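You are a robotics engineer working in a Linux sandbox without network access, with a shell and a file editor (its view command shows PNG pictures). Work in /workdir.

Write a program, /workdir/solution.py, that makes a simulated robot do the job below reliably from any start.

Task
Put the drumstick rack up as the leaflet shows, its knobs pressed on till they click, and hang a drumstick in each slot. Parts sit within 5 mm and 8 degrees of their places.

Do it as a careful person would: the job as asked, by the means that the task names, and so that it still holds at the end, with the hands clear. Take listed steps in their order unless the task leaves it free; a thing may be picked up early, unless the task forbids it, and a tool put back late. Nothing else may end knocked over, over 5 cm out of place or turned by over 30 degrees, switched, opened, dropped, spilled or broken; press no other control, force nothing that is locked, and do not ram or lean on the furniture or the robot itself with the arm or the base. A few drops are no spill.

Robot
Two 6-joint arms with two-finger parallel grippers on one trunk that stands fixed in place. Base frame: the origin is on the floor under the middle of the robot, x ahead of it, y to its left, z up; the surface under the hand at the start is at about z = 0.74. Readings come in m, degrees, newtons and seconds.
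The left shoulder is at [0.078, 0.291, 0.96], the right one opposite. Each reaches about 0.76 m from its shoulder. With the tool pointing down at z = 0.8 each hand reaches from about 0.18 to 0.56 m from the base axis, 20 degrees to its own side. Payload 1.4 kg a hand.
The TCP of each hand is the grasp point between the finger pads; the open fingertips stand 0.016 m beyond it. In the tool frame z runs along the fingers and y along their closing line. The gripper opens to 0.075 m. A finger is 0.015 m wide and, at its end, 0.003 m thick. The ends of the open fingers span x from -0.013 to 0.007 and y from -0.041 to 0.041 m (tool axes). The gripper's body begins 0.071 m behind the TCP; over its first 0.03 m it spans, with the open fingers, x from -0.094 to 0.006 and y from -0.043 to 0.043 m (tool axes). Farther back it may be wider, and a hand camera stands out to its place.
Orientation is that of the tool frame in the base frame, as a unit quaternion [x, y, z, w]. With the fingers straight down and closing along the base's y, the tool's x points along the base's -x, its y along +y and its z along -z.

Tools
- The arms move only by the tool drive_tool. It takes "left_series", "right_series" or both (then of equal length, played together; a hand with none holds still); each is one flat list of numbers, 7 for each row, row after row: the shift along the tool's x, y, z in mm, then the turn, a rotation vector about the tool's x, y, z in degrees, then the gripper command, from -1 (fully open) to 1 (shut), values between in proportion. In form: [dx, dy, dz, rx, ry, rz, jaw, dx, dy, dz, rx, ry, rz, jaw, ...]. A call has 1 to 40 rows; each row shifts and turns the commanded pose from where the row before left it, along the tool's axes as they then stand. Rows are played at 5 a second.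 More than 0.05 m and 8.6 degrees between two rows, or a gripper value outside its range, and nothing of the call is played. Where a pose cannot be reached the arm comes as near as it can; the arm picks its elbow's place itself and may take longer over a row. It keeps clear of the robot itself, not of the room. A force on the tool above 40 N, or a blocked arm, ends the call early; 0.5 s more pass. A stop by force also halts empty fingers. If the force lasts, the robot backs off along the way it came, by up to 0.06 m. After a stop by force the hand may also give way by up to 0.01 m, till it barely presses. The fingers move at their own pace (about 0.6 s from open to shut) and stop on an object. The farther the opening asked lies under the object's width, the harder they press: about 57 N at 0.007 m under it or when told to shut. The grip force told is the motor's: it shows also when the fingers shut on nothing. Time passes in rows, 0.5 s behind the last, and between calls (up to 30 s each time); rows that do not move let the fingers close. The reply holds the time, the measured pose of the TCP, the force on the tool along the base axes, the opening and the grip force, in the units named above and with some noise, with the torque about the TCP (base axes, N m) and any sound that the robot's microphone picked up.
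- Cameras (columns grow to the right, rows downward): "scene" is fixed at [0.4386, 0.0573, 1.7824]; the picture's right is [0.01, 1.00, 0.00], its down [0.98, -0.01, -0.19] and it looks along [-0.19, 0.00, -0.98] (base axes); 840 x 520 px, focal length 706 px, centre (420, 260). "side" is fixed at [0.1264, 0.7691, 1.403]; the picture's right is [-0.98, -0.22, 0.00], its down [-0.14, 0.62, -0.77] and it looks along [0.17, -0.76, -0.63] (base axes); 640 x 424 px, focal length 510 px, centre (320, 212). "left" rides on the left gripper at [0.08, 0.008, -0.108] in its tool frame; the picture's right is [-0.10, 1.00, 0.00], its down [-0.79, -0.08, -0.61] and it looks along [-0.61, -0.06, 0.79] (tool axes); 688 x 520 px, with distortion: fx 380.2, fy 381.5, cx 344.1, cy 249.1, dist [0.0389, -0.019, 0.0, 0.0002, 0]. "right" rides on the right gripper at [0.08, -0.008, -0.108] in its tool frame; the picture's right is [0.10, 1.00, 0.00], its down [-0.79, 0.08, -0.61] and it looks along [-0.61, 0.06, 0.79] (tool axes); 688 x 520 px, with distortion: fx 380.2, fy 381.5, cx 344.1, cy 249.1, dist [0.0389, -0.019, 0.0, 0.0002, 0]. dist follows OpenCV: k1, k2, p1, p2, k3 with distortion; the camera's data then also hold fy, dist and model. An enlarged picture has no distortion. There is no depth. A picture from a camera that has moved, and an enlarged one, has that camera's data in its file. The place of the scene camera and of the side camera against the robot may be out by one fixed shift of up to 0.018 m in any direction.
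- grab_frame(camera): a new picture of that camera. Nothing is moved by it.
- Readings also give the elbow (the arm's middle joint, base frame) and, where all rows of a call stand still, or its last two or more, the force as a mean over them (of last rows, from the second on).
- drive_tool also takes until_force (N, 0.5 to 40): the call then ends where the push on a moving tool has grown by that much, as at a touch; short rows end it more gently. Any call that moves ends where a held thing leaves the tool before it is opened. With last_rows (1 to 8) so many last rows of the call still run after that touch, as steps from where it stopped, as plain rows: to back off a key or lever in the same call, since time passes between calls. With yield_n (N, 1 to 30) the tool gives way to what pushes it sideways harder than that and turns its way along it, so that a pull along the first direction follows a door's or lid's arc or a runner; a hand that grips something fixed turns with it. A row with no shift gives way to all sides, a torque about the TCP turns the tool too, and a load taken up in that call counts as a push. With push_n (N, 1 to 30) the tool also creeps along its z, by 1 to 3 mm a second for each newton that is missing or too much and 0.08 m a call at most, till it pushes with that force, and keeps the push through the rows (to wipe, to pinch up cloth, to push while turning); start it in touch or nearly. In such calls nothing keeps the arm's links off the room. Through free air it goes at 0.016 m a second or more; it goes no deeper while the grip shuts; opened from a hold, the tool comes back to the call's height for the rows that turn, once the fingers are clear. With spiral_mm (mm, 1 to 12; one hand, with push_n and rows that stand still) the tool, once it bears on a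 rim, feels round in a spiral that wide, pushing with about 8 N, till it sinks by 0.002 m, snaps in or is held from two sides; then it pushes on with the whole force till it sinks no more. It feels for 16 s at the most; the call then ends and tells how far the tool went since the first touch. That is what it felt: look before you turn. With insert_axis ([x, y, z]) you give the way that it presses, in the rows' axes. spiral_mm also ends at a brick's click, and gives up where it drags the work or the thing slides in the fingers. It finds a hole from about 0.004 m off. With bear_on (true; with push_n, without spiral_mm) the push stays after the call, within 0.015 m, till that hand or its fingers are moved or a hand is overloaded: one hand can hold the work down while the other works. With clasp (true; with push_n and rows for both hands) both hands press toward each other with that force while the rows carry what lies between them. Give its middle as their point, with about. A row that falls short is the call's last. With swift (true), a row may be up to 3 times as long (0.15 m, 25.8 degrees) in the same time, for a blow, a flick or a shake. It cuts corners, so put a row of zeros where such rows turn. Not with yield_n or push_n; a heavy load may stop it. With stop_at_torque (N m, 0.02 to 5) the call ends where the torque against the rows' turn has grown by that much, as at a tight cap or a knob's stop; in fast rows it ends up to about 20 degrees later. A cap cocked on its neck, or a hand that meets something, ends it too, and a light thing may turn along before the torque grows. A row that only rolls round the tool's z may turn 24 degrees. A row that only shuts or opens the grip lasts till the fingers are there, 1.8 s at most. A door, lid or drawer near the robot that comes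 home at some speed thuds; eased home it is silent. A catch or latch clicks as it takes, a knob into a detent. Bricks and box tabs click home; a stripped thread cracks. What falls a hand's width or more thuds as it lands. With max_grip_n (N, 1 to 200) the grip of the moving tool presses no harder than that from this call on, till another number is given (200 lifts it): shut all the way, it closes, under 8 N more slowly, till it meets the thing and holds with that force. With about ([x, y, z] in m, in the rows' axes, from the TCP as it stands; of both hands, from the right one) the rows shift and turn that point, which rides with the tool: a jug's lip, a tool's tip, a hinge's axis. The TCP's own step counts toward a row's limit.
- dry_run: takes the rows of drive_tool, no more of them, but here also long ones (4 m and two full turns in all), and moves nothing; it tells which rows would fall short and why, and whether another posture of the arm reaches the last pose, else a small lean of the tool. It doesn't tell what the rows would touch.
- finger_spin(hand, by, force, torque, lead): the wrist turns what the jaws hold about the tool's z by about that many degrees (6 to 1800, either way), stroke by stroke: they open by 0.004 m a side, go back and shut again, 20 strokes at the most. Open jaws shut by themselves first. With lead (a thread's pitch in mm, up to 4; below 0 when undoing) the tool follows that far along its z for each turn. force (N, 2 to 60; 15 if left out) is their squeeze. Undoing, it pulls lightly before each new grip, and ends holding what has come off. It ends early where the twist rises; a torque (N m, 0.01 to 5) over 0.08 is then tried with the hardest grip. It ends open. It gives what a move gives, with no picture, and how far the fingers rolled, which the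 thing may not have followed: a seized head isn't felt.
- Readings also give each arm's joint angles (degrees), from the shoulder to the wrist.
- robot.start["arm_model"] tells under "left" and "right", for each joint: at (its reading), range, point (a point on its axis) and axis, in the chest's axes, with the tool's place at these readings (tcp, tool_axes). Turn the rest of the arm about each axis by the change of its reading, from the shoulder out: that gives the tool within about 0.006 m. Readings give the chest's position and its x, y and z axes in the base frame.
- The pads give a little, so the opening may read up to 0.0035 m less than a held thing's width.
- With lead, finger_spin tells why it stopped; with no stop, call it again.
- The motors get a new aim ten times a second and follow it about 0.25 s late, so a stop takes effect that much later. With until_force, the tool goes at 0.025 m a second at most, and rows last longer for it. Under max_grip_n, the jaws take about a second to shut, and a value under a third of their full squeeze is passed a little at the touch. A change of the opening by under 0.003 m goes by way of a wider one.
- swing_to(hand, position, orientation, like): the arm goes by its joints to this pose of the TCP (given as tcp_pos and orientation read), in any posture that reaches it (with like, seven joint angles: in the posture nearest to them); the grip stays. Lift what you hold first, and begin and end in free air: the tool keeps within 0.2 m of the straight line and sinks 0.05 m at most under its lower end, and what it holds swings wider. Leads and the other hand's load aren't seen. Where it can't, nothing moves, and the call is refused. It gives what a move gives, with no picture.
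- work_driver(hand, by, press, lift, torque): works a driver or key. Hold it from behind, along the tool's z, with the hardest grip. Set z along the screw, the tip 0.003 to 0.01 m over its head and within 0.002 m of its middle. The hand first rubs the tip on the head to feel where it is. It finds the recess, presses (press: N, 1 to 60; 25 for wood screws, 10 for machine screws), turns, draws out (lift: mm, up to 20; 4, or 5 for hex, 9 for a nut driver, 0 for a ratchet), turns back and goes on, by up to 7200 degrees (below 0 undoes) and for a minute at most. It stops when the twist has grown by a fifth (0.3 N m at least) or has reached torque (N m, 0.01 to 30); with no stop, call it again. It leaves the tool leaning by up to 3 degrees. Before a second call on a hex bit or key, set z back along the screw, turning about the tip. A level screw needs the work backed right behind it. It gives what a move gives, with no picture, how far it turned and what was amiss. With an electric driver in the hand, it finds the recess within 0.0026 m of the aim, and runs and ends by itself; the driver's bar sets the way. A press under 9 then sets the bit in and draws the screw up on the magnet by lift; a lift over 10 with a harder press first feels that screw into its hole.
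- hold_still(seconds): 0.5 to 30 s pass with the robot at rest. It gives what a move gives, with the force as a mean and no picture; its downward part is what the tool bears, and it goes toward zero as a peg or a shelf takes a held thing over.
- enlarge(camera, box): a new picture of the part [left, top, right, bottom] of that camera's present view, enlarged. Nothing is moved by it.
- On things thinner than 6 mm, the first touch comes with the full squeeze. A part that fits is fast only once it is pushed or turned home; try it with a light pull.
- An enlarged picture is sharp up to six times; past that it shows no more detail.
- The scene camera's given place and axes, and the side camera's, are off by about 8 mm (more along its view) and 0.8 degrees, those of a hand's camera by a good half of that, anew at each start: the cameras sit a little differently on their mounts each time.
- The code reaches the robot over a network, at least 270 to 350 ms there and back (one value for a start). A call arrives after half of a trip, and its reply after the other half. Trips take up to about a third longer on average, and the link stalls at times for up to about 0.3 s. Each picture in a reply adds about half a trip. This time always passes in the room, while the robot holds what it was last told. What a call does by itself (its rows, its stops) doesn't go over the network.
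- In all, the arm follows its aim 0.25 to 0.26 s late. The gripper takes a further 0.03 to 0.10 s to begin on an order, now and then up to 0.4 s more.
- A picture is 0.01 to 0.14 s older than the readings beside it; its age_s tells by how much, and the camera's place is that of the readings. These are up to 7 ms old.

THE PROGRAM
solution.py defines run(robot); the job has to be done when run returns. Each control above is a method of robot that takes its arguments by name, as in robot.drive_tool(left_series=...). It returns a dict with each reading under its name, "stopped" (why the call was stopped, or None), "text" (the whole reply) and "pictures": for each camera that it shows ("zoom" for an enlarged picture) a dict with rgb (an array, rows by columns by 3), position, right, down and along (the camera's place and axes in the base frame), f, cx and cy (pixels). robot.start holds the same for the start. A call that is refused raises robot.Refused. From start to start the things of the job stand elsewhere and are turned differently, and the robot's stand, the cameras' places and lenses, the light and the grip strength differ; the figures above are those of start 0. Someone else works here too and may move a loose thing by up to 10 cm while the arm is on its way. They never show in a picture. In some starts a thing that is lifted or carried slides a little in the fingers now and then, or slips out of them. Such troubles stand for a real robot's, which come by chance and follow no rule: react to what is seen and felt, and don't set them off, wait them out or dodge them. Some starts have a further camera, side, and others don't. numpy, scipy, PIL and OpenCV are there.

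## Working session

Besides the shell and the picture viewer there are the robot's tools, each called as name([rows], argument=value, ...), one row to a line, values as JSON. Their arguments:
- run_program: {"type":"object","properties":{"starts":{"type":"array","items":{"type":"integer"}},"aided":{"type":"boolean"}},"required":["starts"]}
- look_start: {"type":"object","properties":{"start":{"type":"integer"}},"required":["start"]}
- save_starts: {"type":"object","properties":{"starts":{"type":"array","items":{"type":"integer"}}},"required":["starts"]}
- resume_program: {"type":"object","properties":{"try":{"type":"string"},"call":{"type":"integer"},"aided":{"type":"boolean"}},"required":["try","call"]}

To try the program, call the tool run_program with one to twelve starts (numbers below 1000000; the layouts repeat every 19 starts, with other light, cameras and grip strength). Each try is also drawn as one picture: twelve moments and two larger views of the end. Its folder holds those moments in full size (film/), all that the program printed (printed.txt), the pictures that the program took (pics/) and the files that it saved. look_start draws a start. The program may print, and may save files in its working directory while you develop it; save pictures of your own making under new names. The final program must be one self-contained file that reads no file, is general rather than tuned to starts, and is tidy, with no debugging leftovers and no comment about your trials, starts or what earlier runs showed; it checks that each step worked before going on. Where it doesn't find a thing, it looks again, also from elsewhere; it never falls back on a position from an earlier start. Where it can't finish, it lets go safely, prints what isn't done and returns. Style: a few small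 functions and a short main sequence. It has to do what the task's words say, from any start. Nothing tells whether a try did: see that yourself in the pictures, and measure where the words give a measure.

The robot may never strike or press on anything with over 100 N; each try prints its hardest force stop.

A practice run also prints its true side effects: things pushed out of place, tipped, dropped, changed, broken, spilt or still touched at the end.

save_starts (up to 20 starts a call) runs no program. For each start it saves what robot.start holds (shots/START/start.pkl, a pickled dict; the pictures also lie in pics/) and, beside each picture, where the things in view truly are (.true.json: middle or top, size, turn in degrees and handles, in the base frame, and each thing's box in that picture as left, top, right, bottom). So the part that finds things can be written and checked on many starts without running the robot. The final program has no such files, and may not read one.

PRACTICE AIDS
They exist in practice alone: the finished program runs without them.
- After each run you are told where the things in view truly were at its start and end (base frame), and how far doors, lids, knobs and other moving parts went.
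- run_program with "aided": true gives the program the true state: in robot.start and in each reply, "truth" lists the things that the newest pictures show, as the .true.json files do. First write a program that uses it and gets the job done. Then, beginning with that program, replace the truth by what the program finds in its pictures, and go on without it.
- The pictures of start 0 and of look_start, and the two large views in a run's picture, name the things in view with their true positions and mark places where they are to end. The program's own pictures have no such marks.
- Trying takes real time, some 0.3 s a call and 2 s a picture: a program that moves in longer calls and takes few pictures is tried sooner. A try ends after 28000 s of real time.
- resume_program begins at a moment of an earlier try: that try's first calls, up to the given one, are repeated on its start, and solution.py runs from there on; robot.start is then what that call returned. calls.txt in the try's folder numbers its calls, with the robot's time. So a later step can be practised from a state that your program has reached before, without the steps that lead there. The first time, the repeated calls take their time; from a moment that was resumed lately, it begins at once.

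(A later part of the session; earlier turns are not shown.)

```bash
cd /workdir; cat src/10_geom.py src/20_shapes.py
```

```text
"""Put up the drumstick rack: posts, slotted bar, knobs, then a drumstick in each slot.

The arms' readings are only roughly true, so every step is guided by the cameras: outline
models of the parts are fitted to the edges in the pictures, and each fit also refines a model
of the arms' errors. Lengths are in mm and angles in degrees; a twist is [shift, turn].
"""
import collections
import contextlib
import copy
import functools
import itertools

import cv2
import numpy as np
from scipy.spatial import cKDTree
from scipy.spatial.transform import Rotation

X, Y, Z = np.eye(3)
inv, norm = np.linalg.inv, np.linalg.norm


# ---------------------------------------------------------------- geometry

def unit(v):
    return v / (norm(v, axis=-1, keepdims=True) + 1e-12)


def shift(v):
    pose = np.eye(4)
    pose[:3, 3] = v
    return pose


def turn(v):
    pose = np.eye(4)
    pose[:3, :3] = cv2.Rodrigues(np.radians(np.array(v, float)))[0]
    return pose


def frame(origin, z, y):
    """The pose at origin with this z axis, its y axis as near to y as can be."""
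    pose, x = shift(origin), unit(np.cross(y, z))
    pose[:3, :3] = np.c_[x, np.cross(unit(z), x), unit(z)]
    return pose


def apply(pose, points):
    return np.asarray(points) @ pose[:3, :3].T + pose[:3, 3]


def nudged(pose, twist):
    """The pose shifted, and turned about its own origin, along the base axes."""
    out = turn(twist[3:]) @ pose
    out[:3, 3] = pose[:3, 3] + twist[:3]
    return out


def twist_between(start, end):
    spin = Rotation.from_matrix(end[:3, :3] @ start[:3, :3].T).as_rotvec(degrees=True)
    return np.r_[end[:3, 3] - start[:3, 3], spin]


def angle(a, b):
    return np.degrees(np.arccos(np.clip(unit(a) @ unit(b), -1, 1)))


def heading(v):
    return np.degrees(np.arctan2(v[1], v[0]))


def twist_slopes(axes, origin):
    """Shifts along the axes and turns about them at origin, as twists about the base's origin."""
    return np.block([[axes, np.radians(np.cross(origin, axes.T).T)], [0 * axes, axes]])


def tool_pose(position, yaw=0, pitch=0, roll=0):
    """Fingers straight down, then raised by pitch toward the heading yaw."""
    return shift(position) @ turn(Z * yaw) @ turn(Y * (180 - pitch)) @ turn(Z * roll)


# ---------------------------------------------------------------- kinematics

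SIDE = {"left": -1, "right": 1}
JOINT_LOW = np.array([-148, -88, 22, -88, 15, -118])
JOINT_HIGH = np.array([173, 118, 175, 88, 165, 118])
LINK_MASSES = (0, 1.3, 1.0, 0.5, 0.4, 0.7)
LINK_CENTRES = ((0, 0, 0), (0, 0, 130), (120, 0, 55), (60, 0, 30), (0, 0, 0), (75, 0, 0))


def link_poses(hand, q):
    """Turret, upper arm, forearm, wrist, hand, flange and tool."""
    s = SIDE[hand]
    steps = [shift([60, -300 * s, 960]) @ turn(Z * s * q[0]), shift(X * 20) @ turn(Y * q[1]),
             shift(Z * 264) @ turn(Y * (q[2] - 90)), shift([245, 0, 60]) @ turn(Y * q[3]),
             shift(X * 74) @ turn(Z * s * (90 - q[4])), turn(X * s * q[5]),
             shift([166.3, 0, -44]) @ turn(Y * 90)]
    return list(itertools.accumulate(steps, np.matmul))


def joints_for(hand, tool):
    """Joint angles for a tool pose; beyond the arm's reach they leave the joints' range."""
    s = SIDE[hand]
    wrist = apply(tool, [-44, 0, -166.3]) - [60, -300 * s, 960]
    local = turn(-Z * heading(wrist)) @ tool
    dip, swing = np.arctan2(-local[2, 2], local[0, 2]), np.arcsin(np.clip(local[1, 2], -1, 1))
    rest = turn(-Z * np.degrees(swing)) @ turn(-Y * np.degrees(dip)) @ local
    out, up = norm(wrist[:2]) - 20 - 74 * np.cos(dip), wrist[2] + 74 * np.sin(dip)
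    upper, fore, crank = 264, np.hypot(245, 60), np.arctan2(60, 245)
    bend = np.arccos(np.clip((out ** 2 + up ** 2 - upper ** 2 - fore ** 2) / (2 * upper * fore), -1, 1))
    lean = np.arctan2(out, up) - np.arctan2(fore * np.sin(bend), upper + fore * np.cos(bend))
    q = [lean, bend + crank, dip - lean - bend - crank + np.pi / 2, np.pi / 2 - s * swing,
         s * np.arctan2(rest[2, 1], rest[1, 1])]
    return np.r_[s * heading(wrist), np.degrees(q)]


def joint_room(q):
    return min((q - JOINT_LOW).min(), (JOINT_HIGH - q).min())


def joint_axes(hand, links):
    s = SIDE[hand]
    return np.array([link[:3, :3] @ axis for link, axis in zip(links, (s * Z, Y, Y, Y, -s * Z, s * X))])


def gravity_torques(hand, q):
    links = link_poses(hand, q)[:6]
    centres = np.array([apply(link, centre) for link, centre in zip(links, LINK_CENTRES)])
    levers = centres - np.array(links)[:, None, :3, 3]
    return -9.81e-3 * np.triu(np.cross(joint_axes(hand, links)[:, None], levers)[..., 2]) @ LINK_MASSES


# ---------------------------------------------------------------- shapes

class Solid:
    """A closed surface over a stack of counter-clockwise rings; slack is its outline's doubt."""

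    def __init__(self, rings, colour, slack=0.3, hides=True):
        self.a = np.array(rings, float)
        self.b = np.roll(self.a, -1, axis=1)
        self.colour, self.slack, self.hides = colour, slack, hides
        self.quads = np.stack([self.a[:-1], self.b[:-1], self.b[1:], self.a[1:]], axis=2)
        self.normals = np.cross(self.b[1:] - self.a[:-1], self.a[1:] - self.b[:-1])

    def cloud(self):
        """Points on the surface, for judging clearances; sparse on the robot's bulky parts."""
        gap = 3.5 if self.colour else 16
        rings = np.vstack([np.linspace(a, b, int(np.abs(b - a).max() / gap) + 2) for a, b in itertools.pairwise(self.a)])
        lines = [*zip(rings.reshape(-1, 3), np.roll(rings, 1, axis=1).reshape(-1, 3))]
        if self.hides:
            lines += [(corner, cap.mean(0)) for cap in self.a[[0, -1]] for corner in cap]
        points = np.vstack([np.linspace(a, b, int(norm(b - a) / gap) + 2) for a, b in lines])
        return points[np.unique((points / gap).round(), axis=0, return_index=True)[1]]

    def facing(self, eye):
        """Which faces an eye sees: the lower cap, each band of quads, the upper cap."""
        sides = ((eye - self.a[:-1]) * self.normals).sum(-1) > 0
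        return np.vstack([eye[2] < self.a[0, :, 2], sides, eye[2] > self.a[-1, :, 2]]).astype(int)

    def outline(self, eye):
        """The silhouette's segments, running counter-clockwise as the eye sees them."""
        front = self.facing(eye)
        sense = np.r_[np.diff(front, axis=0).ravel(), (np.roll(front, 1, axis=1) - front)[1:-1].ravel()]
        segments = np.stack([np.vstack([*self.a, *self.a[:-1]]), np.vstack([*self.b, *self.a[1:]])], axis=1)
        return np.concatenate([segments[sense > 0], segments[sense < 0, ::-1]])


def refined(rows, step=14):
    """The rows of a profile with more put between, at most step apart in the first column."""
    rows = np.array(rows, float)
    parts = [np.linspace(a, b, int((b[0] - a[0]) // step) + 1, endpoint=False) for a, b in zip(rows, rows[1:])]
    return np.vstack(parts + [rows[-1:]])


def lathe(profile, colour, centre=(0, 0), sides=28, **options):
    """A turned solid from rows (z, radius) or (z, radius along x, radius along y)."""
    t = np.linspace(0, 2 * np.pi, sides, endpoint=False)
    return Solid([np.c_[centre[0] + row[1] * np.cos(t), centre[1] + row[-1] * np.sin(t), row[0] + 0 * t]
                  for row in refined(profile)], colour, **options)


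def prism(corners, low, high, colour, **options):
    return Solid([[(x, y, z) for x, y in corners] for z in (low, high)], colour, **options)


def block(rows, colour=None, **options):
    """A solid from rectangular sections (z, x from, x to, y from, y to)."""
    return Solid([[(a, c, z), (b, c, z), (b, d, z), (a, d, z)] for z, a, b, c, d in refined(rows)],
                 colour, **options)


def rounded_rectangle(half_x, half_y, radius):
    corners = enumerate([(1, 1), (-1, 1), (-1, -1), (1, -1)])
    return [(sx * (half_x - radius) + radius * np.cos(t), sy * (half_y - radius) + radius * np.sin(t))
            for k, (sx, sy) in corners for t in np.linspace(k, k + 1, 5) * np.pi / 2]


BOARD_TOP = 754
POST_Y = (150, -150)
SLOT_Y = (-106, -53, 0, 53, 106)
SOCKET_FLOOR, SOCKET_TOP = 4, 34
POST_SHOULDER, POST_LENGTH = 140, 160
BAR_THICK, KNOB_HEIGHT = 9, 20


def bar_corners():
    notch = [(-23.8, 13), (-16.7, 8.95), (9, 8.95), (9, -8.95), (-16.7, -8.95), (-23.8, -13)]
    slots = [(x, y + slot) for slot in SLOT_Y[::-1] for x, y in notch]
    return [(-23.8, -167.7), (23.8, -167.7), (23.8, 167.7), (-23.8, 167.7)] + slots


# The board's origin is on its top, a drumstick's in its knuckle, other parts' on their underside.
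SHAPES = {
    "board": [prism(rounded_rectangle(149.6, 439.4, 1), -14, -1.8, "yellow", slack=1.0, hides=False)],
    "tray": [prism(rounded_rectangle(140.2, 115.2, 14.5), 12.7, 12.8, "steel", slack=1.5, hides=False)],
    "pan": [prism(rounded_rectangle(60, 172.2, 12), 14.9, 15, "steel", slack=1.0, hides=False)]
    + [lathe([(3.6, 11.7), (SOCKET_TOP, 11.7)], "steel", (0, y)) for y in POST_Y]
    + [lathe([(32.5, 6.2), (32.6, 6.2)], "bore", (0, y), slack=0.6, hides=False) for y in POST_Y],
    "post": [lathe([(0, 5), (1, 6), (POST_SHOULDER, 6), (POST_SHOULDER, 4), (157.5, 4), (POST_LENGTH, 2.5)],
                   "chrome")],
    "bar": [prism(bar_corners(), 0, BAR_THICK, "red")],
    "knob": [lathe([(0, 11), (16, 11), (KNOB_HEIGHT, 7)], "black")],
    "drumstick": [lathe([(-116.7, 3.3, 4), (-115.5, 7.9, 9.5), (-112.5, 12, 14.5), (-107.5, 15, 18),
                         (-94.5, 18.4, 22.2), (-80.5, 19, 22.8), (-59, 15.8, 19), (-36, 8.8, 10.5),
                         (-24.5, 5.7, 6.8), (-18.5, 5.3, 6.3), (-8, 5.5, 6.5), (-6.5, 7.5, 7.5), (-4, 12, 12),
                         (4, 11.8, 11.8), (7.5, 9.3, 9.3), (9, 7, 7), (9.5, 5, 5)], "skin", slack=0.5)],
    "post holder": [block([(z - 3, 0, 16, -11, 11), (z + 3, 0, 16, -11, 11)], "yellow") for z in (15, 125)],
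    "bar holder": [block([(-8, -31, 31, y - 4, y + 4), (6, -31, 31, y - 4, y + 4)], "yellow") for y in (-80, 80)],
    "pedestal": [block([(795, -80, 162, y, y + 144), (857, -80, 162, y, y + 144)]) for y in range(-432, 432, 144)],
    "upper arm": [block([(-35, -36, 36, -45, 45), (300, -36, 36, -45, 45)])],
    "forearm": [block([(25, a, a + 70, -42, 42), (95, a, a + 70, -42, 42)]) for a in range(0, 280, 70)],
    "wrist": [block([(-32, -32, 40, -38, 38), (30, -32, 106, -38, 38), (92, 0, 106, -32, 32)])],
    "palm": [block([(-87, -94, 7, -43, 43), (-63, -94, 7, -43, 43)]),
             lathe([(-200, 31), (-87, 31)], None, (-44, 0), sides=10),
             block([(-124, -15, 75, -15, 15), (-114, -15, 75, -15, 15)]),
             block([(-133, 73, 103, -21, 21), (-103, 73, 103, -21, 21)])],
}
FINGER = [(-64, -93, 7.5, 2.5, 23.6), (-54.2, -93, 7.5, 2.5, 24), (-44, -66.5, 7.3, 2.5, 20.15),
          (-31, -48.5, 7.1, 2.4, 14.9), (-11.6, -30.5, 6.9, 0.9, 7.05), (15, -7, 6.5, 0, 2.6), (16, -4, 4.7, 0, 1.6)]


class Body:
    """Something placed relative to a parent: a part, a piece of the robot or a camera."""

    def __init__(self, kind, state=np.eye(4), parent=None):
        self.kind, self.state, self.parent, self.solids = kind, state, parent, SHAPES.get(kind, [])

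    @property
    def pose(self):
        return self.parent.pose @ self.state if self.parent else self.state

    def step(self, start, twist):
        self.state = nudged(start, twist)

    def slopes(self):
        return twist_slopes(self.parent.pose[:3, :3] if self.parent else np.eye(3), self.point())

    def point(self, x=0, y=0, z=0):
        return apply(self.pose, [x, y, z])

    @property
    def axis(self):
        return self.pose[:3, 2]

    def middle(self):
        return self.cloud().mean(0)

    def cloud(self):
        return apply(self.pose, np.vstack([solid.cloud for solid in self.solids]))


@functools.cache
def gripper_solids(opening):
    half = opening / 2
    return [block([(z, a, b, half + c, half + d) for z, a, b, c, d in FINGER], "black"),
            block([(z, a, b, -half - d, -half - c) for z, a, b, c, d in FINGER], "black"), *SHAPES["palm"]]
```

```bash
cd /workdir; cat src/30_vision.py
```

```text
# ---------------------------------------------------------------- pictures

def ramp(value, low, high):
    return np.clip((value - low) / (high - low), 0, 1)


def likeness(rgb, colour):
    """From 0 to 1, how much these pixels look like the named material."""
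    r, g, b = np.moveaxis(rgb, -1, 0)
    total = r + g + b + 15
    red, yellow = (r - g) / total, (g - b) / total
    if colour == "yellow":
        return ramp(yellow, 0.12, 0.19) * ramp(red, 0.25, 0.18)
    if colour == "red":
        return ramp(red - yellow, 0.10, 0.20)
    if colour == "skin":
        return ramp(red + yellow, 0.06, 0.10) * ramp(yellow, 0.19, 0.15) * ramp(red - yellow, 0.25, 0.18) * ramp(total, 110, 170)
    if colour == "black":
        return ramp(total, 360, 270) * ramp(np.abs(r - b), 45, 25)
    return np.maximum(ramp(yellow, 0.24, 0.14) * ramp(red, 0.14, 0.08), 0.3 * (colour == "chrome"))


def sample(image, pixels):
    """Interpolated values at an array of pixel places."""
    places = np.float32(pixels).reshape(len(pixels), -1, 2)
    values = cv2.remap(image, places, None, cv2.INTER_LINEAR, borderMode=cv2.BORDER_REPLICATE)
    return values.reshape(pixels.shape[:-1] + image.shape[2:])


def told_pose(picture):
    return frame(np.array(picture["position"]) * 1000, np.array(picture["along"]), np.array(picture["down"]))


class View:
    """An undistorted picture with its camera and the depths that are expected in it."""

    def __init__(self, picture, camera):
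        self.camera, self.f = camera, picture["f"]
        self.centre = np.array([picture["cx"], picture["cy"]]) - 0.5
        rgb = np.ascontiguousarray(picture["rgb"])
        self.size = np.array(rgb.shape[1::-1])
        if "dist" in picture:
            lens, ideal = (np.array([[self.f, 0, self.centre[0]], [0, fy, self.centre[1]], [0, 0, 1]])
                           for fy in (picture["fy"], self.f))
            maps = cv2.initUndistortRectifyMap(lens, np.array(picture["dist"], float), None, ideal,
                                               rgb.shape[1::-1], cv2.CV_32FC1)
            rgb = cv2.remap(rgb, *maps, cv2.INTER_CUBIC, borderMode=cv2.BORDER_REPLICATE)
        self.rgb = cv2.GaussianBlur(np.float32(rgb), (0, 0), 0.7)
        self.depths = self.backdrop = np.full(rgb.shape[:2], 1e5, np.float32)

    def project(self, points):
        local = apply(inv(self.camera.pose), points)
        return self.centre + self.f * local[..., :2] / np.maximum(local[..., 2:], 1), local[..., 2]

    def holds(self, pixels, border=5):
        return ((pixels > border) & (pixels < self.size - 1 - border)).all(-1)

    def shade(self, bodies):
        """Draws a rough depth picture of the bodies, from far to near."""
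        faces = []
        for body in bodies:
            eye = apply(inv(body.pose), self.camera.point())
            for solid in (s for s in body.solids if s.hides):
                front = solid.facing(eye) > 0
                for group in (solid.quads[front[1:-1]], solid.a[[0, -1]][front[[0, -1], 0]]):
                    pixels, depth = self.project(apply(body.pose, group))
                    ahead = (depth > 25).all(1) & ((pixels.max(1) > 0) & (pixels.min(1) < self.size)).all(1)
                    faces += zip(depth[ahead].mean(1), np.int32(pixels[ahead].round()))
        image = np.full_like(self.backdrop, 1e5)
        for depth, corners in sorted(faces, key=lambda face: -face[0]):
            cv2.fillPoly(image, [corners], float(depth))
        self.depths = np.minimum(image, self.backdrop)

    def frozen(self, screens):
        """A copy that keeps the camera, and what stands in its way, as they are now."""
        view = copy.copy(self)
        view.shade(screens)
        view.backdrop, view.camera = cv2.erode(view.depths, np.ones((7, 7))), Body("camera", self.camera.pose)
        return view

    def contour(self, body, solid, step=5):
        """A solid's visible silhouette: points in space and in the picture, outward normals, depths."""
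        ends = apply(body.pose, solid.outline(apply(inv(body.pose), self.camera.point())))
        far = np.maximum(norm(ends - self.camera.point(), axis=2).mean(1), 50)
        across = norm(np.cross(ends[:, 1] - ends[:, 0], unit(ends.mean(1) - self.camera.point())), axis=1)
        run = np.r_[0, np.cumsum(across * self.f / far + 1e-6)]
        step = max(step, run[-1] / 600)
        place = np.interp(np.arange(step / 2, run[-1], step), run, np.arange(len(run)))
        start, end = ends[place.astype(int)].transpose(1, 0, 2)
        points = start + (end - start) * (place % 1)[:, None]
        pixels, depth = self.project(points)
        normals = unit(self.project(points + 0.1 * unit(end - start))[0] - pixels)[:, ::-1] * [-1, 1]
        column, row = np.int32(np.clip(pixels + 3 * normals + 0.5, 0, self.size - 1)).T
        keep = self.holds(pixels) & (depth > 25) & (self.depths[row, column] > depth - 8)
        return points[keep], pixels[keep], normals[keep], depth[keep]

    def edges(self, pixels, normals, colour, reach):
        """At each pixel along the normals: just where an edge of that material lies, and how clear it is."""
        steps = np.arange(-reach - 3, reach + 4)
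        line = pixels[:, None] + steps[:, None] * normals[:, None]
        sideways = 1.5 * normals[:, None, ::-1] * [1, -1]
        profile = sum(sample(self.rgb, line + k * sideways) for k in (-1, 0, 1)) / 3
        change = (profile[:, 2:] - profile[:, :-2])[:, 1:-1]
        grey = change.mean(-1)
        strength = np.sqrt(grey ** 2 + 2 * ((change - grey[..., None]) ** 2).sum(-1))
        like = likeness(profile, colour)
        clear = strength / (strength + 30) * like[:, :-4] * (1 - 0.6 * like[:, 4:]) * (strength > 4)
        if colour in ("black", "bore"):
            clear *= grey > 0
        before, here, after = strength[:, :-2], strength[:, 1:-1], strength[:, 2:]
        fine = 0.5 * (after - before) / np.maximum(2 * here - before - after, 1e-3)
        return steps[3:-3] + np.clip(fine, -0.5, 0.5), clear[:, 1:-1] * (here >= before) * (here > after)


def shade(views, bodies):
    for view in views:
        view.shade(bodies)


class Outline:
    """A solid's visible outline, and the edges across it as far out as the state's doubt reaches."""

    def __init__(self, view, body, solid, slopes, doubt):
        points, pixels, normals, depth = view.contour(body, solid)
        self.body, self.count = body, len(points)
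        if self.count:
            local = np.c_[normals * view.f, -((pixels - view.centre) * normals).sum(1)] / depth[:, None]
            gradients = local @ view.camera.pose[:3, :3].T
            self.rows = np.c_[gradients, np.radians(np.cross(points, gradients))] @ slopes
            self.sigma = np.hypot(0.5, solid.slack * view.f / depth)
            self.spread = np.sqrt(abs((self.rows @ doubt * self.rows).sum(1).mean()))
            self.reach = int(min(4 * self.spread, 150) + 2 * self.sigma.mean() + 3)
            self.places, self.clear = view.edges(pixels, normals, solid.colour, self.reach)

    def support(self, shifts, blur):
        """How well the edges bear out each of many shifts of the outline's points."""
        width = np.hypot(self.sigma.mean() + 0.3, blur * self.spread)
        kernel = np.exp(-0.5 * (np.arange(-int(3 * width), int(3 * width) + 1)[None] / width) ** 2)
        soft = np.minimum(cv2.filter2D(self.clear, -1, kernel), cv2.dilate(self.clear, np.uint8(kernel > 0.13)))
        soft[:, [0, -1]] = 0
        columns = np.clip(np.int32(shifts + self.reach + 0.5), 0, 2 * self.reach)
        return soft.ravel()[columns + soft.shape[1] * np.arange(self.count)].sum(1) / (self.count + 24)

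    def pull(self, width):
        """The information on the state, the pull on it, and how well each point lies on an edge."""
        variance = self.sigma ** 2 + 0.8 + width ** 2
        best = np.arange(self.count), np.argmax(self.clear * np.exp(-0.5 * self.places ** 2 / variance[:, None]), axis=1)
        offsets, clear = self.places[best], self.clear[best]
        hits = ramp(clear, 0.04, 0.17) * ramp(np.abs(offsets) / (self.sigma + 0.4), 2, 1)
        trust = clear * ramp(hits.mean() + width / 4, 0.1, 0.5) / (1 + offsets ** 2 / variance) ** 2
        weights = trust / self.sigma ** 2 / (0.8 + trust.sum() / 12)
        return self.rows.T @ (self.rows * weights[:, None]), self.rows.T @ (weights * offsets), hits


def square_root(covariance):
    values, vectors = np.linalg.eigh(covariance)
    return vectors * np.sqrt(np.maximum(values, 0))


def likeliest_change(outlines, doubt):
    """The change of state within the doubt that best lays the outlines on edges, bred from random ones."""
    root, random = square_root(doubt), np.random.default_rng(0)
    effects, axes = np.linalg.eigh(root.T @ sum(o.rows.T @ o.rows / o.count for o in outlines) @ root)
    basis = root @ axes[:, effects > 0.1][:, -12:]
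    rows, best = [np.float32(outline.rows @ basis).T for outline in outlines], np.zeros((1, basis.shape[1]))
    noise = random.normal(0, 1.2, (1800, basis.shape[1]))
    for scale in 0.65 ** np.arange(8):
        trials = np.float32(np.vstack([best, random.choice(best, len(noise)) + noise]))
        support = sum(outline.support(trials @ slopes, 0.15 * scale) for outline, slopes in zip(outlines, rows))
        best = trials[np.argsort((trials ** 2).sum(1) - 800 * support)[:20]]
        noise = random.normal(0, 1.2, (600, basis.shape[1]))
        noise *= np.where(random.random(noise.shape) < 0.15, 1, 0.65 * scale * random.random((600, 1)))
    return basis @ best[0]


class Belief:
    """A joint Gaussian estimate of the states of some bodies, refined by pictures."""

    def __init__(self):
        self.part, self.covariance, self.hits = {}, np.zeros((0, 0)), {}

    def track(self, body, doubt):
        """Begins anew with a body whose state has this spread."""
        if body not in self.part:
            self.part[body] = slice(len(self.covariance), len(self.covariance) + len(doubt))
            self.covariance = np.pad(self.covariance, (0, len(doubt)))
        self.fade(body, 0, doubt)

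    def fade(self, body, keep, doubt):
        """Keeps a share of what is known of a body's state; the rest reverts to the doubt."""
        part = self.part[body]
        self.covariance[:, part] *= keep
        self.covariance.T[:, part] *= keep
        self.covariance[part, part] += np.diag((1 - keep ** 2) * np.square(doubt))

    def slopes(self, body):
        rows = self.slopes(body.parent) if body.parent else np.zeros((6, len(self.covariance)))
        if body in self.part:
            rows[:, self.part[body]] = body.slopes()
        return rows

    def outlines(self, views, bodies, doubt):
        slopes = {body: self.slopes(body) for body in bodies + [view.camera for view in views]}
        outlines = (Outline(view, body, solid, slopes[body] - slopes[view.camera], doubt)
                    for view in views for body in bodies for solid in body.solids if solid.colour)
        return [outline for outline in outlines if outline.count]

    def move(self, states, change):
        for body, part in self.part.items():
            body.step(states[body], change[part])
        return change

    def descend(self, views, bodies, states, moved):
        """A search, then an iterated Kalman update, from a guess; gives the change and its covariance."""
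        prior, gain = self.covariance, np.eye(len(moved))
        self.move(states, moved)
        self.hits = {**self.hits, **dict.fromkeys(bodies, ())}
        for doubt in (prior, prior / 2, prior / 16):
            outlines = self.outlines(views, bodies, doubt)
            if not any(outline.spread > 1.2 for outline in outlines):
                break
            moved = self.move(states, moved + likeliest_change(outlines, doubt))
        for width in (1.5, 0.5, 0):
            if not (outlines := outlines and self.outlines(views, bodies, 0 * prior)):
                break
            information, pull, hits = zip(*(outline.pull(width) for outline in outlines))
            gain = inv(np.eye(len(prior)) + sum(information) @ prior)
            moved = self.move(states, prior @ gain @ (sum(pull) + sum(information) @ moved))
            for body in bodies:
                self.hits[body] = [hit for outline, found in zip(outlines, hits) if outline.body is body for hit in found]
        return moved, (prior @ gain + gain.T @ prior) / 2

    def fit(self, views, bodies, least=0, guesses=1):
        """Lays the bodies' outlines on the edges, unless they then match less than the least share."""
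        states, none, trials = {body: body.state for body in self.part}, np.zeros(len(self.covariance)), []
        for k in range(guesses):
            guess = square_root(self.covariance) @ np.random.default_rng(k).normal(none) if k else none
            trials.append((*self.descend(views, bodies, states, guess), self.hits, self.match(*bodies)))
            if self.match(*bodies) > 0.8:
                break
        moved, covariance, self.hits, match = max(trials, key=lambda trial: trial[-1])
        self.move(states, moved if match >= least else none)
        if match >= least:
            self.covariance = covariance

    def match(self, *bodies, benefit=0):
        """The share of the bodies' outline on edges in their last fit; benefit if little of it showed."""
        hits = [hit for body in bodies for hit in self.hits.get(body, ())]
        return float((sum(hits) + 6 * benefit) / (len(hits) + 6))

    def between(self, body, other, point):
        """The covariance of a point of a body, relative to another body."""
        slopes = inv(twist_slopes(np.eye(3), point))[:3] @ (self.slopes(body) - self.slopes(other))
        return slopes @ self.covariance @ slopes.T


def align(views, bodies, doubt, mover=None, benefit=0):
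    """Fits by moving only the mover, or else the first body; tells how well the bodies match."""
    belief = Belief()
    belief.track(mover or bodies[0], doubt)
    belief.fit(views, bodies)
    return belief.match(*bodies, benefit=benefit)


def edge_field(image):
    """Edge directions as doubled angles, weighted by a saturating edge strength."""
    dx, dy = (cv2.Sobel(image, cv2.CV_32F, k, 1 - k).reshape(*image.shape[:2], -1) for k in (1, 0))
    power = (dx * dx + dy * dy).mean(-1, keepdims=True)
    return np.dstack([(dx * dx - dy * dy).mean(-1), (2 * dx * dy).mean(-1)]) / (power + 30 ** 2)


def stencil(body, scale):
    """What edge_field and the colour map show around a body seen from above, as a kernel."""
    half = int(norm(body.cloud()[:, :2], axis=1).max() / scale) + 6
    mask = np.zeros((8 * half + 4,) * 2, np.uint8)
    for faces in (body.solids[0].quads.reshape(-1, 4, 3), body.solids[0].a[:1]):
        for face in np.int32(4 * (apply(body.pose, faces)[..., :2] / scale + half) + 2):
            cv2.fillPoly(mask, [face], 255)
    mask = cv2.GaussianBlur(cv2.resize(np.float32(mask), None, fx=0.25, fy=0.25, interpolation=cv2.INTER_AREA),
                            (0, 0), 0.6)
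    edges = edge_field(mask / 15)
    inside = mask / 255
    around = cv2.dilate(inside, np.ones((7, 7))) - inside
    return np.dstack([edges / norm(edges, axis=2).sum(), 0.5 * inside / inside.sum() - 0.25 * around / around.sum()])


def plan_view(view, grid, colour):
    """Edges and the material's likeness on a level grid of points, and where these are in view."""
    pixels, depth = view.project(grid)
    seen = view.holds(pixels) & (depth > 30) & (sample(cv2.erode(view.depths, np.ones((5, 5))), pixels) > depth + 10)
    blur = 0.4 * norm(grid[0, 1] - grid[0, 0]) * view.f / max(np.median(depth), 200)
    flat = sample(cv2.GaussianBlur(view.rgb, (0, 0), blur), pixels)
    return np.dstack([edge_field(flat), likeness(flat, colour) - 0.4, seen]) * seen[..., None]


def spot(views, kind, rest, yaws, area, taken):
    """Likely poses and their scores, best first, of a thing that rests as given, in the area and off taken points."""
    scale, middle = np.clip(np.ptp(Body(kind).cloud()) / 80, 2.5, 6), Z * Body(kind, rest).middle()
    xs, ys = (np.arange(low, high, scale) for low, high in zip(*area))
    grid = np.dstack([*np.meshgrid(xs, ys), np.zeros((len(ys), len(xs)))]) + middle
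    free = taken.query(grid[..., :2], distance_upper_bound=7)[0] > 7
    total = sum(plan_view(view, grid, SHAPES[kind][0].colour) for view in views)
    field = np.float32(total[..., :3] / (total[..., 3:] + 0.2) * free[..., None])
    best, best_yaw = np.full(free.shape, -1, np.float32), np.zeros(free.shape)
    for yaw in yaws:
        kernel = stencil(Body(kind, turn(Z * yaw) @ rest), scale)
        score = sum(cv2.filter2D(field[..., k], -1, kernel[..., k], borderType=cv2.BORDER_CONSTANT) for k in range(3))
        best_yaw[score > best] = yaw
        best = np.maximum(best, score)
    peaks = map(tuple, np.argwhere((best == cv2.dilate(best, np.ones((int(18 / scale) * 2 + 1,) * 2))) & (best > 0.25)))
    return [(shift(grid[peak] - middle) @ turn(Z * best_yaw[peak]) @ rest, best[peak])
            for peak in sorted(peaks, key=lambda peak: -best[peak])]
```

```bash
cd /workdir; cat src/40_arm.py src/50_cell.py
```

```text
# ---------------------------------------------------------------- arms

class Setback(Exception):
    """A step did not go as planned."""


# An arm's errors: joint offsets, joint give per N m, base twist, tool twist, joint backlash.
# The joint offsets are taken to leave the fingertips where they are read in a middling pose.
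ARM_DOUBT = np.r_[0.6, 0.6, 0.6, 3, 3, 3, 0, 0.08, 0.12, 0.4, 0.6, 0, 2.5, 2.5, 3, 0.4, 0.5, 0.3,
                  0.6, 0.6, 0.6, 0.3, 0.3, 0.3, 0.06, 0.06, 0.06, 0.15, 0.15, 0.15]
ARM_USUAL = np.r_[np.zeros(6), 0, 0.05, 0.08, 0.5, 0.9, 0, 0, 0, 0, 0, -0.7, 0, np.zeros(12)]
FULL_OPENING = 75


class Arm(Body):
    """As a body an arm is its gripper; its state is the errors between readings and truth."""

    def __init__(self, hand, start):
        super().__init__("gripper", ARM_USUAL)
        self.hand, self.jaw, self.load, self.grasp, self.trail = hand, FULL_OPENING, None, None, []
        self.links = [Body(kind) for kind in ("upper arm", "forearm", "wrist")]
        middling = tool_pose([400, -300 * SIDE[hand], 850])
        bent = [link_poses(hand, q)[-1] for q in joints_for(hand, middling) + np.eye(6)]
        self.drift = np.pad((bent - middling)[:, :3, 3].T, ((0, 3), (0, 0)))
        self.read(start)
        self.told_mount = inv(self.reading) @ told_pose(start["pictures"][hand])
        self.camera, self.grip = Body(hand, self.told_mount, self), Body("grip", parent=self)

    def read(self, reply):
        reading = shift(np.array(reply[self.hand + "_tcp_pos"]) * 1000)
        reading[:3, :3] = Rotation.from_quat(reply[self.hand + "_orientation"]).as_matrix()
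        self.opening = reply[self.hand + "_opening"] * 1000
        self.force = np.array(reply.get(self.hand + "_mean force", reply[self.hand + "_wrist_force"]))
        self.solids = gripper_solids(round(self.opening))
        self.stand(reading)

    def stand(self, reading):
        self.reading, self.q = reading, joints_for(self.hand, reading)
        self.step(self.state, 0)

    def step(self, start, change):
        self.state = start + change
        shoulder = shift([60, -300 * SIDE[self.hand], 920])
        self.base = nudged(shoulder, self.state[12:18] - self.drift @ self.state[:6]) @ inv(shoulder)
        self.tip = nudged(np.eye(4), self.state[18:24])
        self.chain = self.true_links(self.q)
        for link, pose in zip(self.links, self.chain[1:]):
            link.state = pose

    @property
    def pose(self):
        return self.chain[-1]

    def joint_errors(self, q):
        return self.state[:6] + self.state[6:12] * gravity_torques(self.hand, q) + self.state[24:]

    def true_links(self, q):
        *links, tool = (self.base @ link for link in link_poses(self.hand, q + self.joint_errors(q)))
        return links + [tool @ self.tip]

    def joints(self, tool):
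        """The joint readings at which the tool truly has this pose; None if out of reach."""
        true = joints_for(self.hand, inv(self.base) @ tool @ inv(self.tip))
        if joint_room(true - self.state[:6]) < -3:
            return None
        q = true - self.joint_errors(true - self.state[:6])
        return q if joint_room(q) > 0 else None

    def looking(self, target, distance, yaw, pitch, roll=0, aside=0):
        """The tool's pose with the target in the part of the picture that the fingers leave free."""
        return tool_pose(target, yaw, pitch, roll) @ shift(distance * unit(np.r_[0.4, aside, -1]) - self.camera.state[:3, 3])

    def slopes(self):
        axes = joint_axes(self.hand, self.chain)
        joints = np.c_[np.radians(np.cross(np.array(self.chain)[:6, :3, 3], axes)), axes].T
        return np.c_[joints - self.drift, joints * gravity_torques(self.hand, self.q),
                     twist_slopes(np.eye(3), self.chain[0][:3, 3] - 40 * Z),
                     twist_slopes(self.pose[:3, :3], self.point()), joints]

    def rows(self, readings, pace):
        """Rows of drive_tool that lead through these readings; pace 1 is the fastest."""
        rows = []
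        for start, end in itertools.pairwise([self.reading, *readings]):
            twist = twist_between(start, end)
            count = int(max(norm(twist[:3]) / 45, norm(twist[3:]) / 8) / pace) + 1
            poses = [nudged(start, twist * k / count) for k in range(count + 1)]
            rows += [twist_between(np.eye(4), inv(a) @ b) for a, b in itertools.pairwise(poses)]
        return rows


# ---------------------------------------------------------------- the robot and what it knows

class Cell:
    """The robot, with its estimate of its arms and of the things that it has found."""

    def __init__(self, robot):
        self.robot, self.belief, self.things, self.fixtures = robot, Belief(), [], []
        self.sounds, self.misses, self.fitted = [], [], set()
        self.left, self.right = self.arms = [Arm(hand, robot.start) for hand in SIDE]
        self.scene = Body("scene", told_pose(robot.start["pictures"]["scene"]))
        self.wide = {camera: View(robot.start["pictures"][camera.kind], camera)
                     for camera in (self.scene, self.left.camera, self.right.camera)}
        self.level, self.pedestal = Body("level", shift(Z * BOARD_TOP)), Body("pedestal")
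        self.belief.track(self.level, (25, 25, 8, 0, 0, 1.5))
        self.belief.track(self.scene, (9, 9, 15, 0.5, 0.5, 0.5))
        for arm in self.arms:
            self.belief.track(arm, ARM_DOUBT)
            for scale in (1.5, 1):
                self.wide[arm.camera].shade([arm])
                align([self.wide[arm.camera]], [arm], scale * np.array([4, 4, 4, 0.2, 0.2, 0.2]), arm.camera)

    def all(self, kind):
        return [thing for thing in self.things if thing.kind == kind]

    def loose(self, kind):
        return [thing for thing in self.all(kind) if thing.parent is self.level]

    @property
    def board(self):
        return self.all("board")[0]

    @property
    def pan(self):
        return self.all("pan")[0]

    @property
    def rack(self):
        return [self.pan] + [thing for thing in self.things if thing.parent is self.pan]

    @property
    def loads(self):
        return [arm.load for arm in self.arms if arm.load]

    def other(self, arm):
        return self.right if arm is self.left else self.left

    @property
    def limbs(self):
        return [self.pedestal, *self.arms, *self.left.links, *self.right.links]

    def put(self, thing, parent, doubt, pose=None):
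        """Notes that a thing now goes with that parent."""
        pose = thing.pose if pose is None else pose
        thing.parent, thing.state = parent, inv(parent.pose) @ pose
        self.belief.track(thing, doubt)

    def lay(self, thing):
        """Notes that a thing lies loose, about where it is thought to be."""
        self.put(thing, self.level, LYING_DOUBT[thing.kind])

    def missed(self, thing):
        """The grasps that have failed where this thing lies."""
        return [grasp for place, grasp in self.misses if norm(place - thing.middle()) < 15]

    def picture(self, camera, points=None):
        """A new view from a camera, enlarged about the points if they are given."""
        if points is None:
            picture = self.robot.grab_frame(camera=camera.kind)["pictures"][camera.kind]
        else:
            full, pixels = self.wide[camera].size, self.wide[camera].project(points)[0]
            size = full * np.clip(((np.ptp(pixels, axis=0) + 50) / full).max(), 0.2, 0.95)
            corner = np.clip((pixels.min(0) + pixels.max(0) - size) / 2, 0, full - size)
            box = np.int32([*corner, *(corner + size)]).tolist()
            picture = self.robot.enlarge(camera=camera.kind, box=box)["pictures"]["zoom"]
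        if camera.parent:
            camera.parent.stand(told_pose(picture) @ inv(camera.parent.told_mount))
        return View(picture, camera)

    def study(self, *views, least=0.3, guesses=1):
        """Refines the estimate by fresh views: the large things place the cameras, then the rest follow."""
        large = [thing for thing in self.things if thing.kind in LANDMARKS and thing not in self.loads]
        shade(views, self.limbs + self.things)
        self.belief.fit(views, large, least, guesses)
        shade(views, self.limbs + self.things)
        for thing in (thing for thing in self.things if thing not in large):
            self.belief.fit(views, [thing], 0.3 if thing in self.loads else 0.42)

    def drive(self, arm, rows, **options):
        """Plays the rows; a stop that was not asked for, or the load's loss, is a setback."""
        before = arm.q
        for first in range(0, len(rows), 40):
            series = [round(float(v), 3) for row in rows[first:first + 40]
                      for v in (*row, 1 - 2 * arm.jaw / FULL_OPENING)]
            reply = self.robot.drive_tool(**{arm.hand + "_series": series}, **options)
            self.sounds += [sound for sound in ("snap", "click") if sound in str(reply.get("heard"))]
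            if reply["stopped"]:
                break
        for each in self.arms:
            each.read(reply)
        keep = np.r_[np.ones(24), np.full(6, np.exp(-norm(arm.q - before) / 40))]
        self.belief.fade(arm, keep, ARM_DOUBT)
        arm.step(keep * arm.state, 0)
        if arm.load and (arm.opening < 3 or "left the tool" in str(reply["stopped"])):
            arm.opening = 0
            raise Setback(f"the {arm.load.kind} slipped out of the fingers")
        if reply["stopped"] and not {"until_force", "push_n"} & set(options):
            raise Setback(reply["stopped"])
        return reply


# ---------------------------------------------------------------- moving

STILL = [np.zeros(6)]
LEVERS = np.array([8, 8, 7, 4.5, 4, 4])
SAFE_GAP = 15
PEDESTAL = (-80, -433, 795), (162.5, 433, 857)


def box_gap(points, low, high):
    beyond = np.maximum(low - points, points - high)
    return norm(np.maximum(beyond, 0), axis=1) + np.minimum(beyond.max(1), 0)


def segment_gap(points, start, end):
    share = np.clip((points - start) @ (end - start) / norm(end - start) ** 2, 0, 1)
    return norm(points - start - share[:, None] * (end - start), axis=1)


def cloud_tree(bodies):
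    return cKDTree(np.vstack([np.zeros(3)] + [body.cloud() for body in bodies]))


class Room:
    """Judges how clear an arm would be of the things, the leaflet, the table and the robot.

    With alone, the other arm is taken to be parked.
    """

    def __init__(self, cell, arm, ignore=(), alone=False):
        other = cell.other(arm)
        self.arm, self.to_board = arm, inv(cell.board.pose)
        self.things = cloud_tree(t for t in cell.things + cell.fixtures if t not in (cell.board, arm.load, *ignore))
        if alone:
            other = copy.copy(other)
            other.links = [Body(link.kind) for link in other.links]
            other.stand(parked(other))
        self.other = cloud_tree([other, *other.links])
        self.link_clouds = [Body(link.kind).cloud() for link in arm.links[1:]]
        self.carry(arm.opening, arm.load and apply(inv(arm.pose), arm.load.cloud()))

    def carry(self, opening, load=None):
        sight = np.outer(np.linspace(0.15, 1, 12), self.arm.told_mount[:3, 3])
        clouds = [solid.cloud for solid in gripper_solids(round(opening))] + [sight]
        self.cloud = np.vstack(([] if load is None else [load]) + clouds)
        self.fine = len(self.cloud) - sum(map(len, clouds[2:]))
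        return self

    def points(self, links):
        return np.vstack([*map(apply, (links[-1], links[2], links[3]), (self.cloud, *self.link_clouds))])

    def gap(self, q):
        """The least clearance; from its pedestal the robot keeps off by its readings too."""
        if q is None:
            return -np.inf
        links = self.arm.true_links(q)
        points, shoulder, elbow = self.points(links), links[0][:3, 3], links[2][:3, 3]
        hand, (x, _, z) = points[:len(self.cloud)], (local := apply(self.to_board, points)).T
        gaps = np.min([self.things.query(points, distance_upper_bound=40)[0],
                       box_gap(local, (-150, -440, -99), (150, 440, 0)), z + 14,
                       0.866 * (150 - x) + 0.5 * (z + 8), 300 - x, 670 - z, 740 - np.abs(points[:, 1])], axis=0)
        return min(gaps[:self.fine].min(), gaps[self.fine:].min() - 4, box_gap(points, *PEDESTAL).min() - 3,
                   box_gap(self.points(link_poses(self.arm.hand, q)), *PEDESTAL).min() - 7,
                   self.other.query(points[::2], distance_upper_bound=70)[0].min() - 25,
                   segment_gap(hand, shoulder, elbow).min() - 60,
                   segment_gap(hand, shoulder, shoulder - 130 * Z).min() - 65, hand[:, 0].min() - 40)

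    def gap_at(self, tool):
        return self.gap(self.arm.joints(tool))


def joint_steps(start, end, step):
    return np.linspace(start, end, int(norm((end - start) * LEVERS) / step) + 2)[1:]


def route(room, tool, attempts=600):
    """Joint postures that lead to a pose by clear ways, found by growing a tree from each end; or None."""
    start, goal = room.arm.q, room.arm.joints(tool)
    if goal is None:
        return None
    random, margin = np.random.default_rng(len(room.arm.trail)), min(SAFE_GAP, room.gap(start) - 2, room.gap(goal) - 2)

    def clear(a, b):
        return all(room.gap(q) > min(SAFE_GAP, margin + 0.1 * norm((q - [start, goal]) * LEVERS, axis=1).min() - 1)
                   for q in random.permutation(joint_steps(a, b, 14)))

    def shortened(path):
        onward = next(k for k in range(len(path) - 1, 0, -1) if k == 1 or clear(path[0], path[k]))
        return path[:1] + (shortened(path[onward:]) if onward < len(path) - 1 else path[-1:])

    trees, via, trail = ([[start]], [[goal]]), (start + goal) / 2, room.arm.trail[-30:]
    for attempt in range(attempts):
        if room.gap(via) > margin:
            paths = [min(tree, key=lambda path: norm((path[-1] - via) * LEVERS)) for tree in trees]
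            reached = [clear(path[-1], via) for path in paths]
            if all(reached):
                return shortened(paths[0] + [via] + paths[1][::-1])
            for tree, path in itertools.compress(zip(trees, paths), reached):
                tree.append(path + [via])
        via = start + random.random() * (goal - start) + random.normal([0, -12, -4, 0, 0, 0], min(5 + attempt / 4, 30))
        via = trail.pop() if trail and attempt > 40 else np.clip(via, JOINT_LOW + 3, JOINT_HIGH - 3)
    return None


def travel(cell, arm, tool):
    """Takes the tool to a pose on a way that is clear."""
    if not (path := route(Room(cell, arm), tool)):
        raise Setback("no clear way for the arm")
    arm.trail += path
    steps = [q for a, b in itertools.pairwise(path) for q in joint_steps(a, b, 22 if arm.load else 30)]
    cell.drive(arm, arm.rows([link_poses(arm.hand, q)[-1] for q in steps], 1) + STILL)


def approach(cell, arm, tools):
    """Travels to the first of some poses, after the other arm has made room for all of them."""
    room, alone, other = Room(cell, arm), Room(cell, arm, alone=True), cell.other(arm)
    if any(room.gap_at(t) < min(2 * SAFE_GAP, alone.gap_at(t) - 3) for t in tools) or not route(room, tools[0], 150):
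        travel(cell, other, parked(other))
    travel(cell, arm, tools[0])


def glide(cell, arm, tool, pace=0.3, wait=1, **options):
    """Moves the tool straight to a pose nearby."""
    q = arm.joints(tool)
    reading = arm.reading @ inv(arm.pose) @ tool if q is None else link_poses(arm.hand, q)[-1]
    return cell.drive(arm, arm.rows([reading], pace) + STILL * wait, **options)


def settle(cell, arm, tool, within, points=((0, 0, 0),)):
    """Feels its way to a pose till these points of the tool are where they should be."""
    for tries in range(7):
        miss = apply(arm.pose, points) - apply(tool, points)
        if norm(miss * (1, 1, 0.6), axis=1).max() < within:
            break
        if tries > 2 and norm(miss, axis=1).max() > 2 + within:
            raise Setback("something is in the hand's way")
        glide(cell, arm, tool, pace=0.1, wait=2, until_force=14)


def set_jaw(cell, arm, opening, **options):
    if opening != arm.jaw or options:
        arm.jaw = opening
        cell.drive(arm, STILL * 2, **options)


def parked(arm):
    """A pose aside, from which the hand's camera overlooks its end of the board."""
    return tool_pose([280, -430 * SIDE[arm.hand], 1030], 35 * SIDE[arm.hand], 18)
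```

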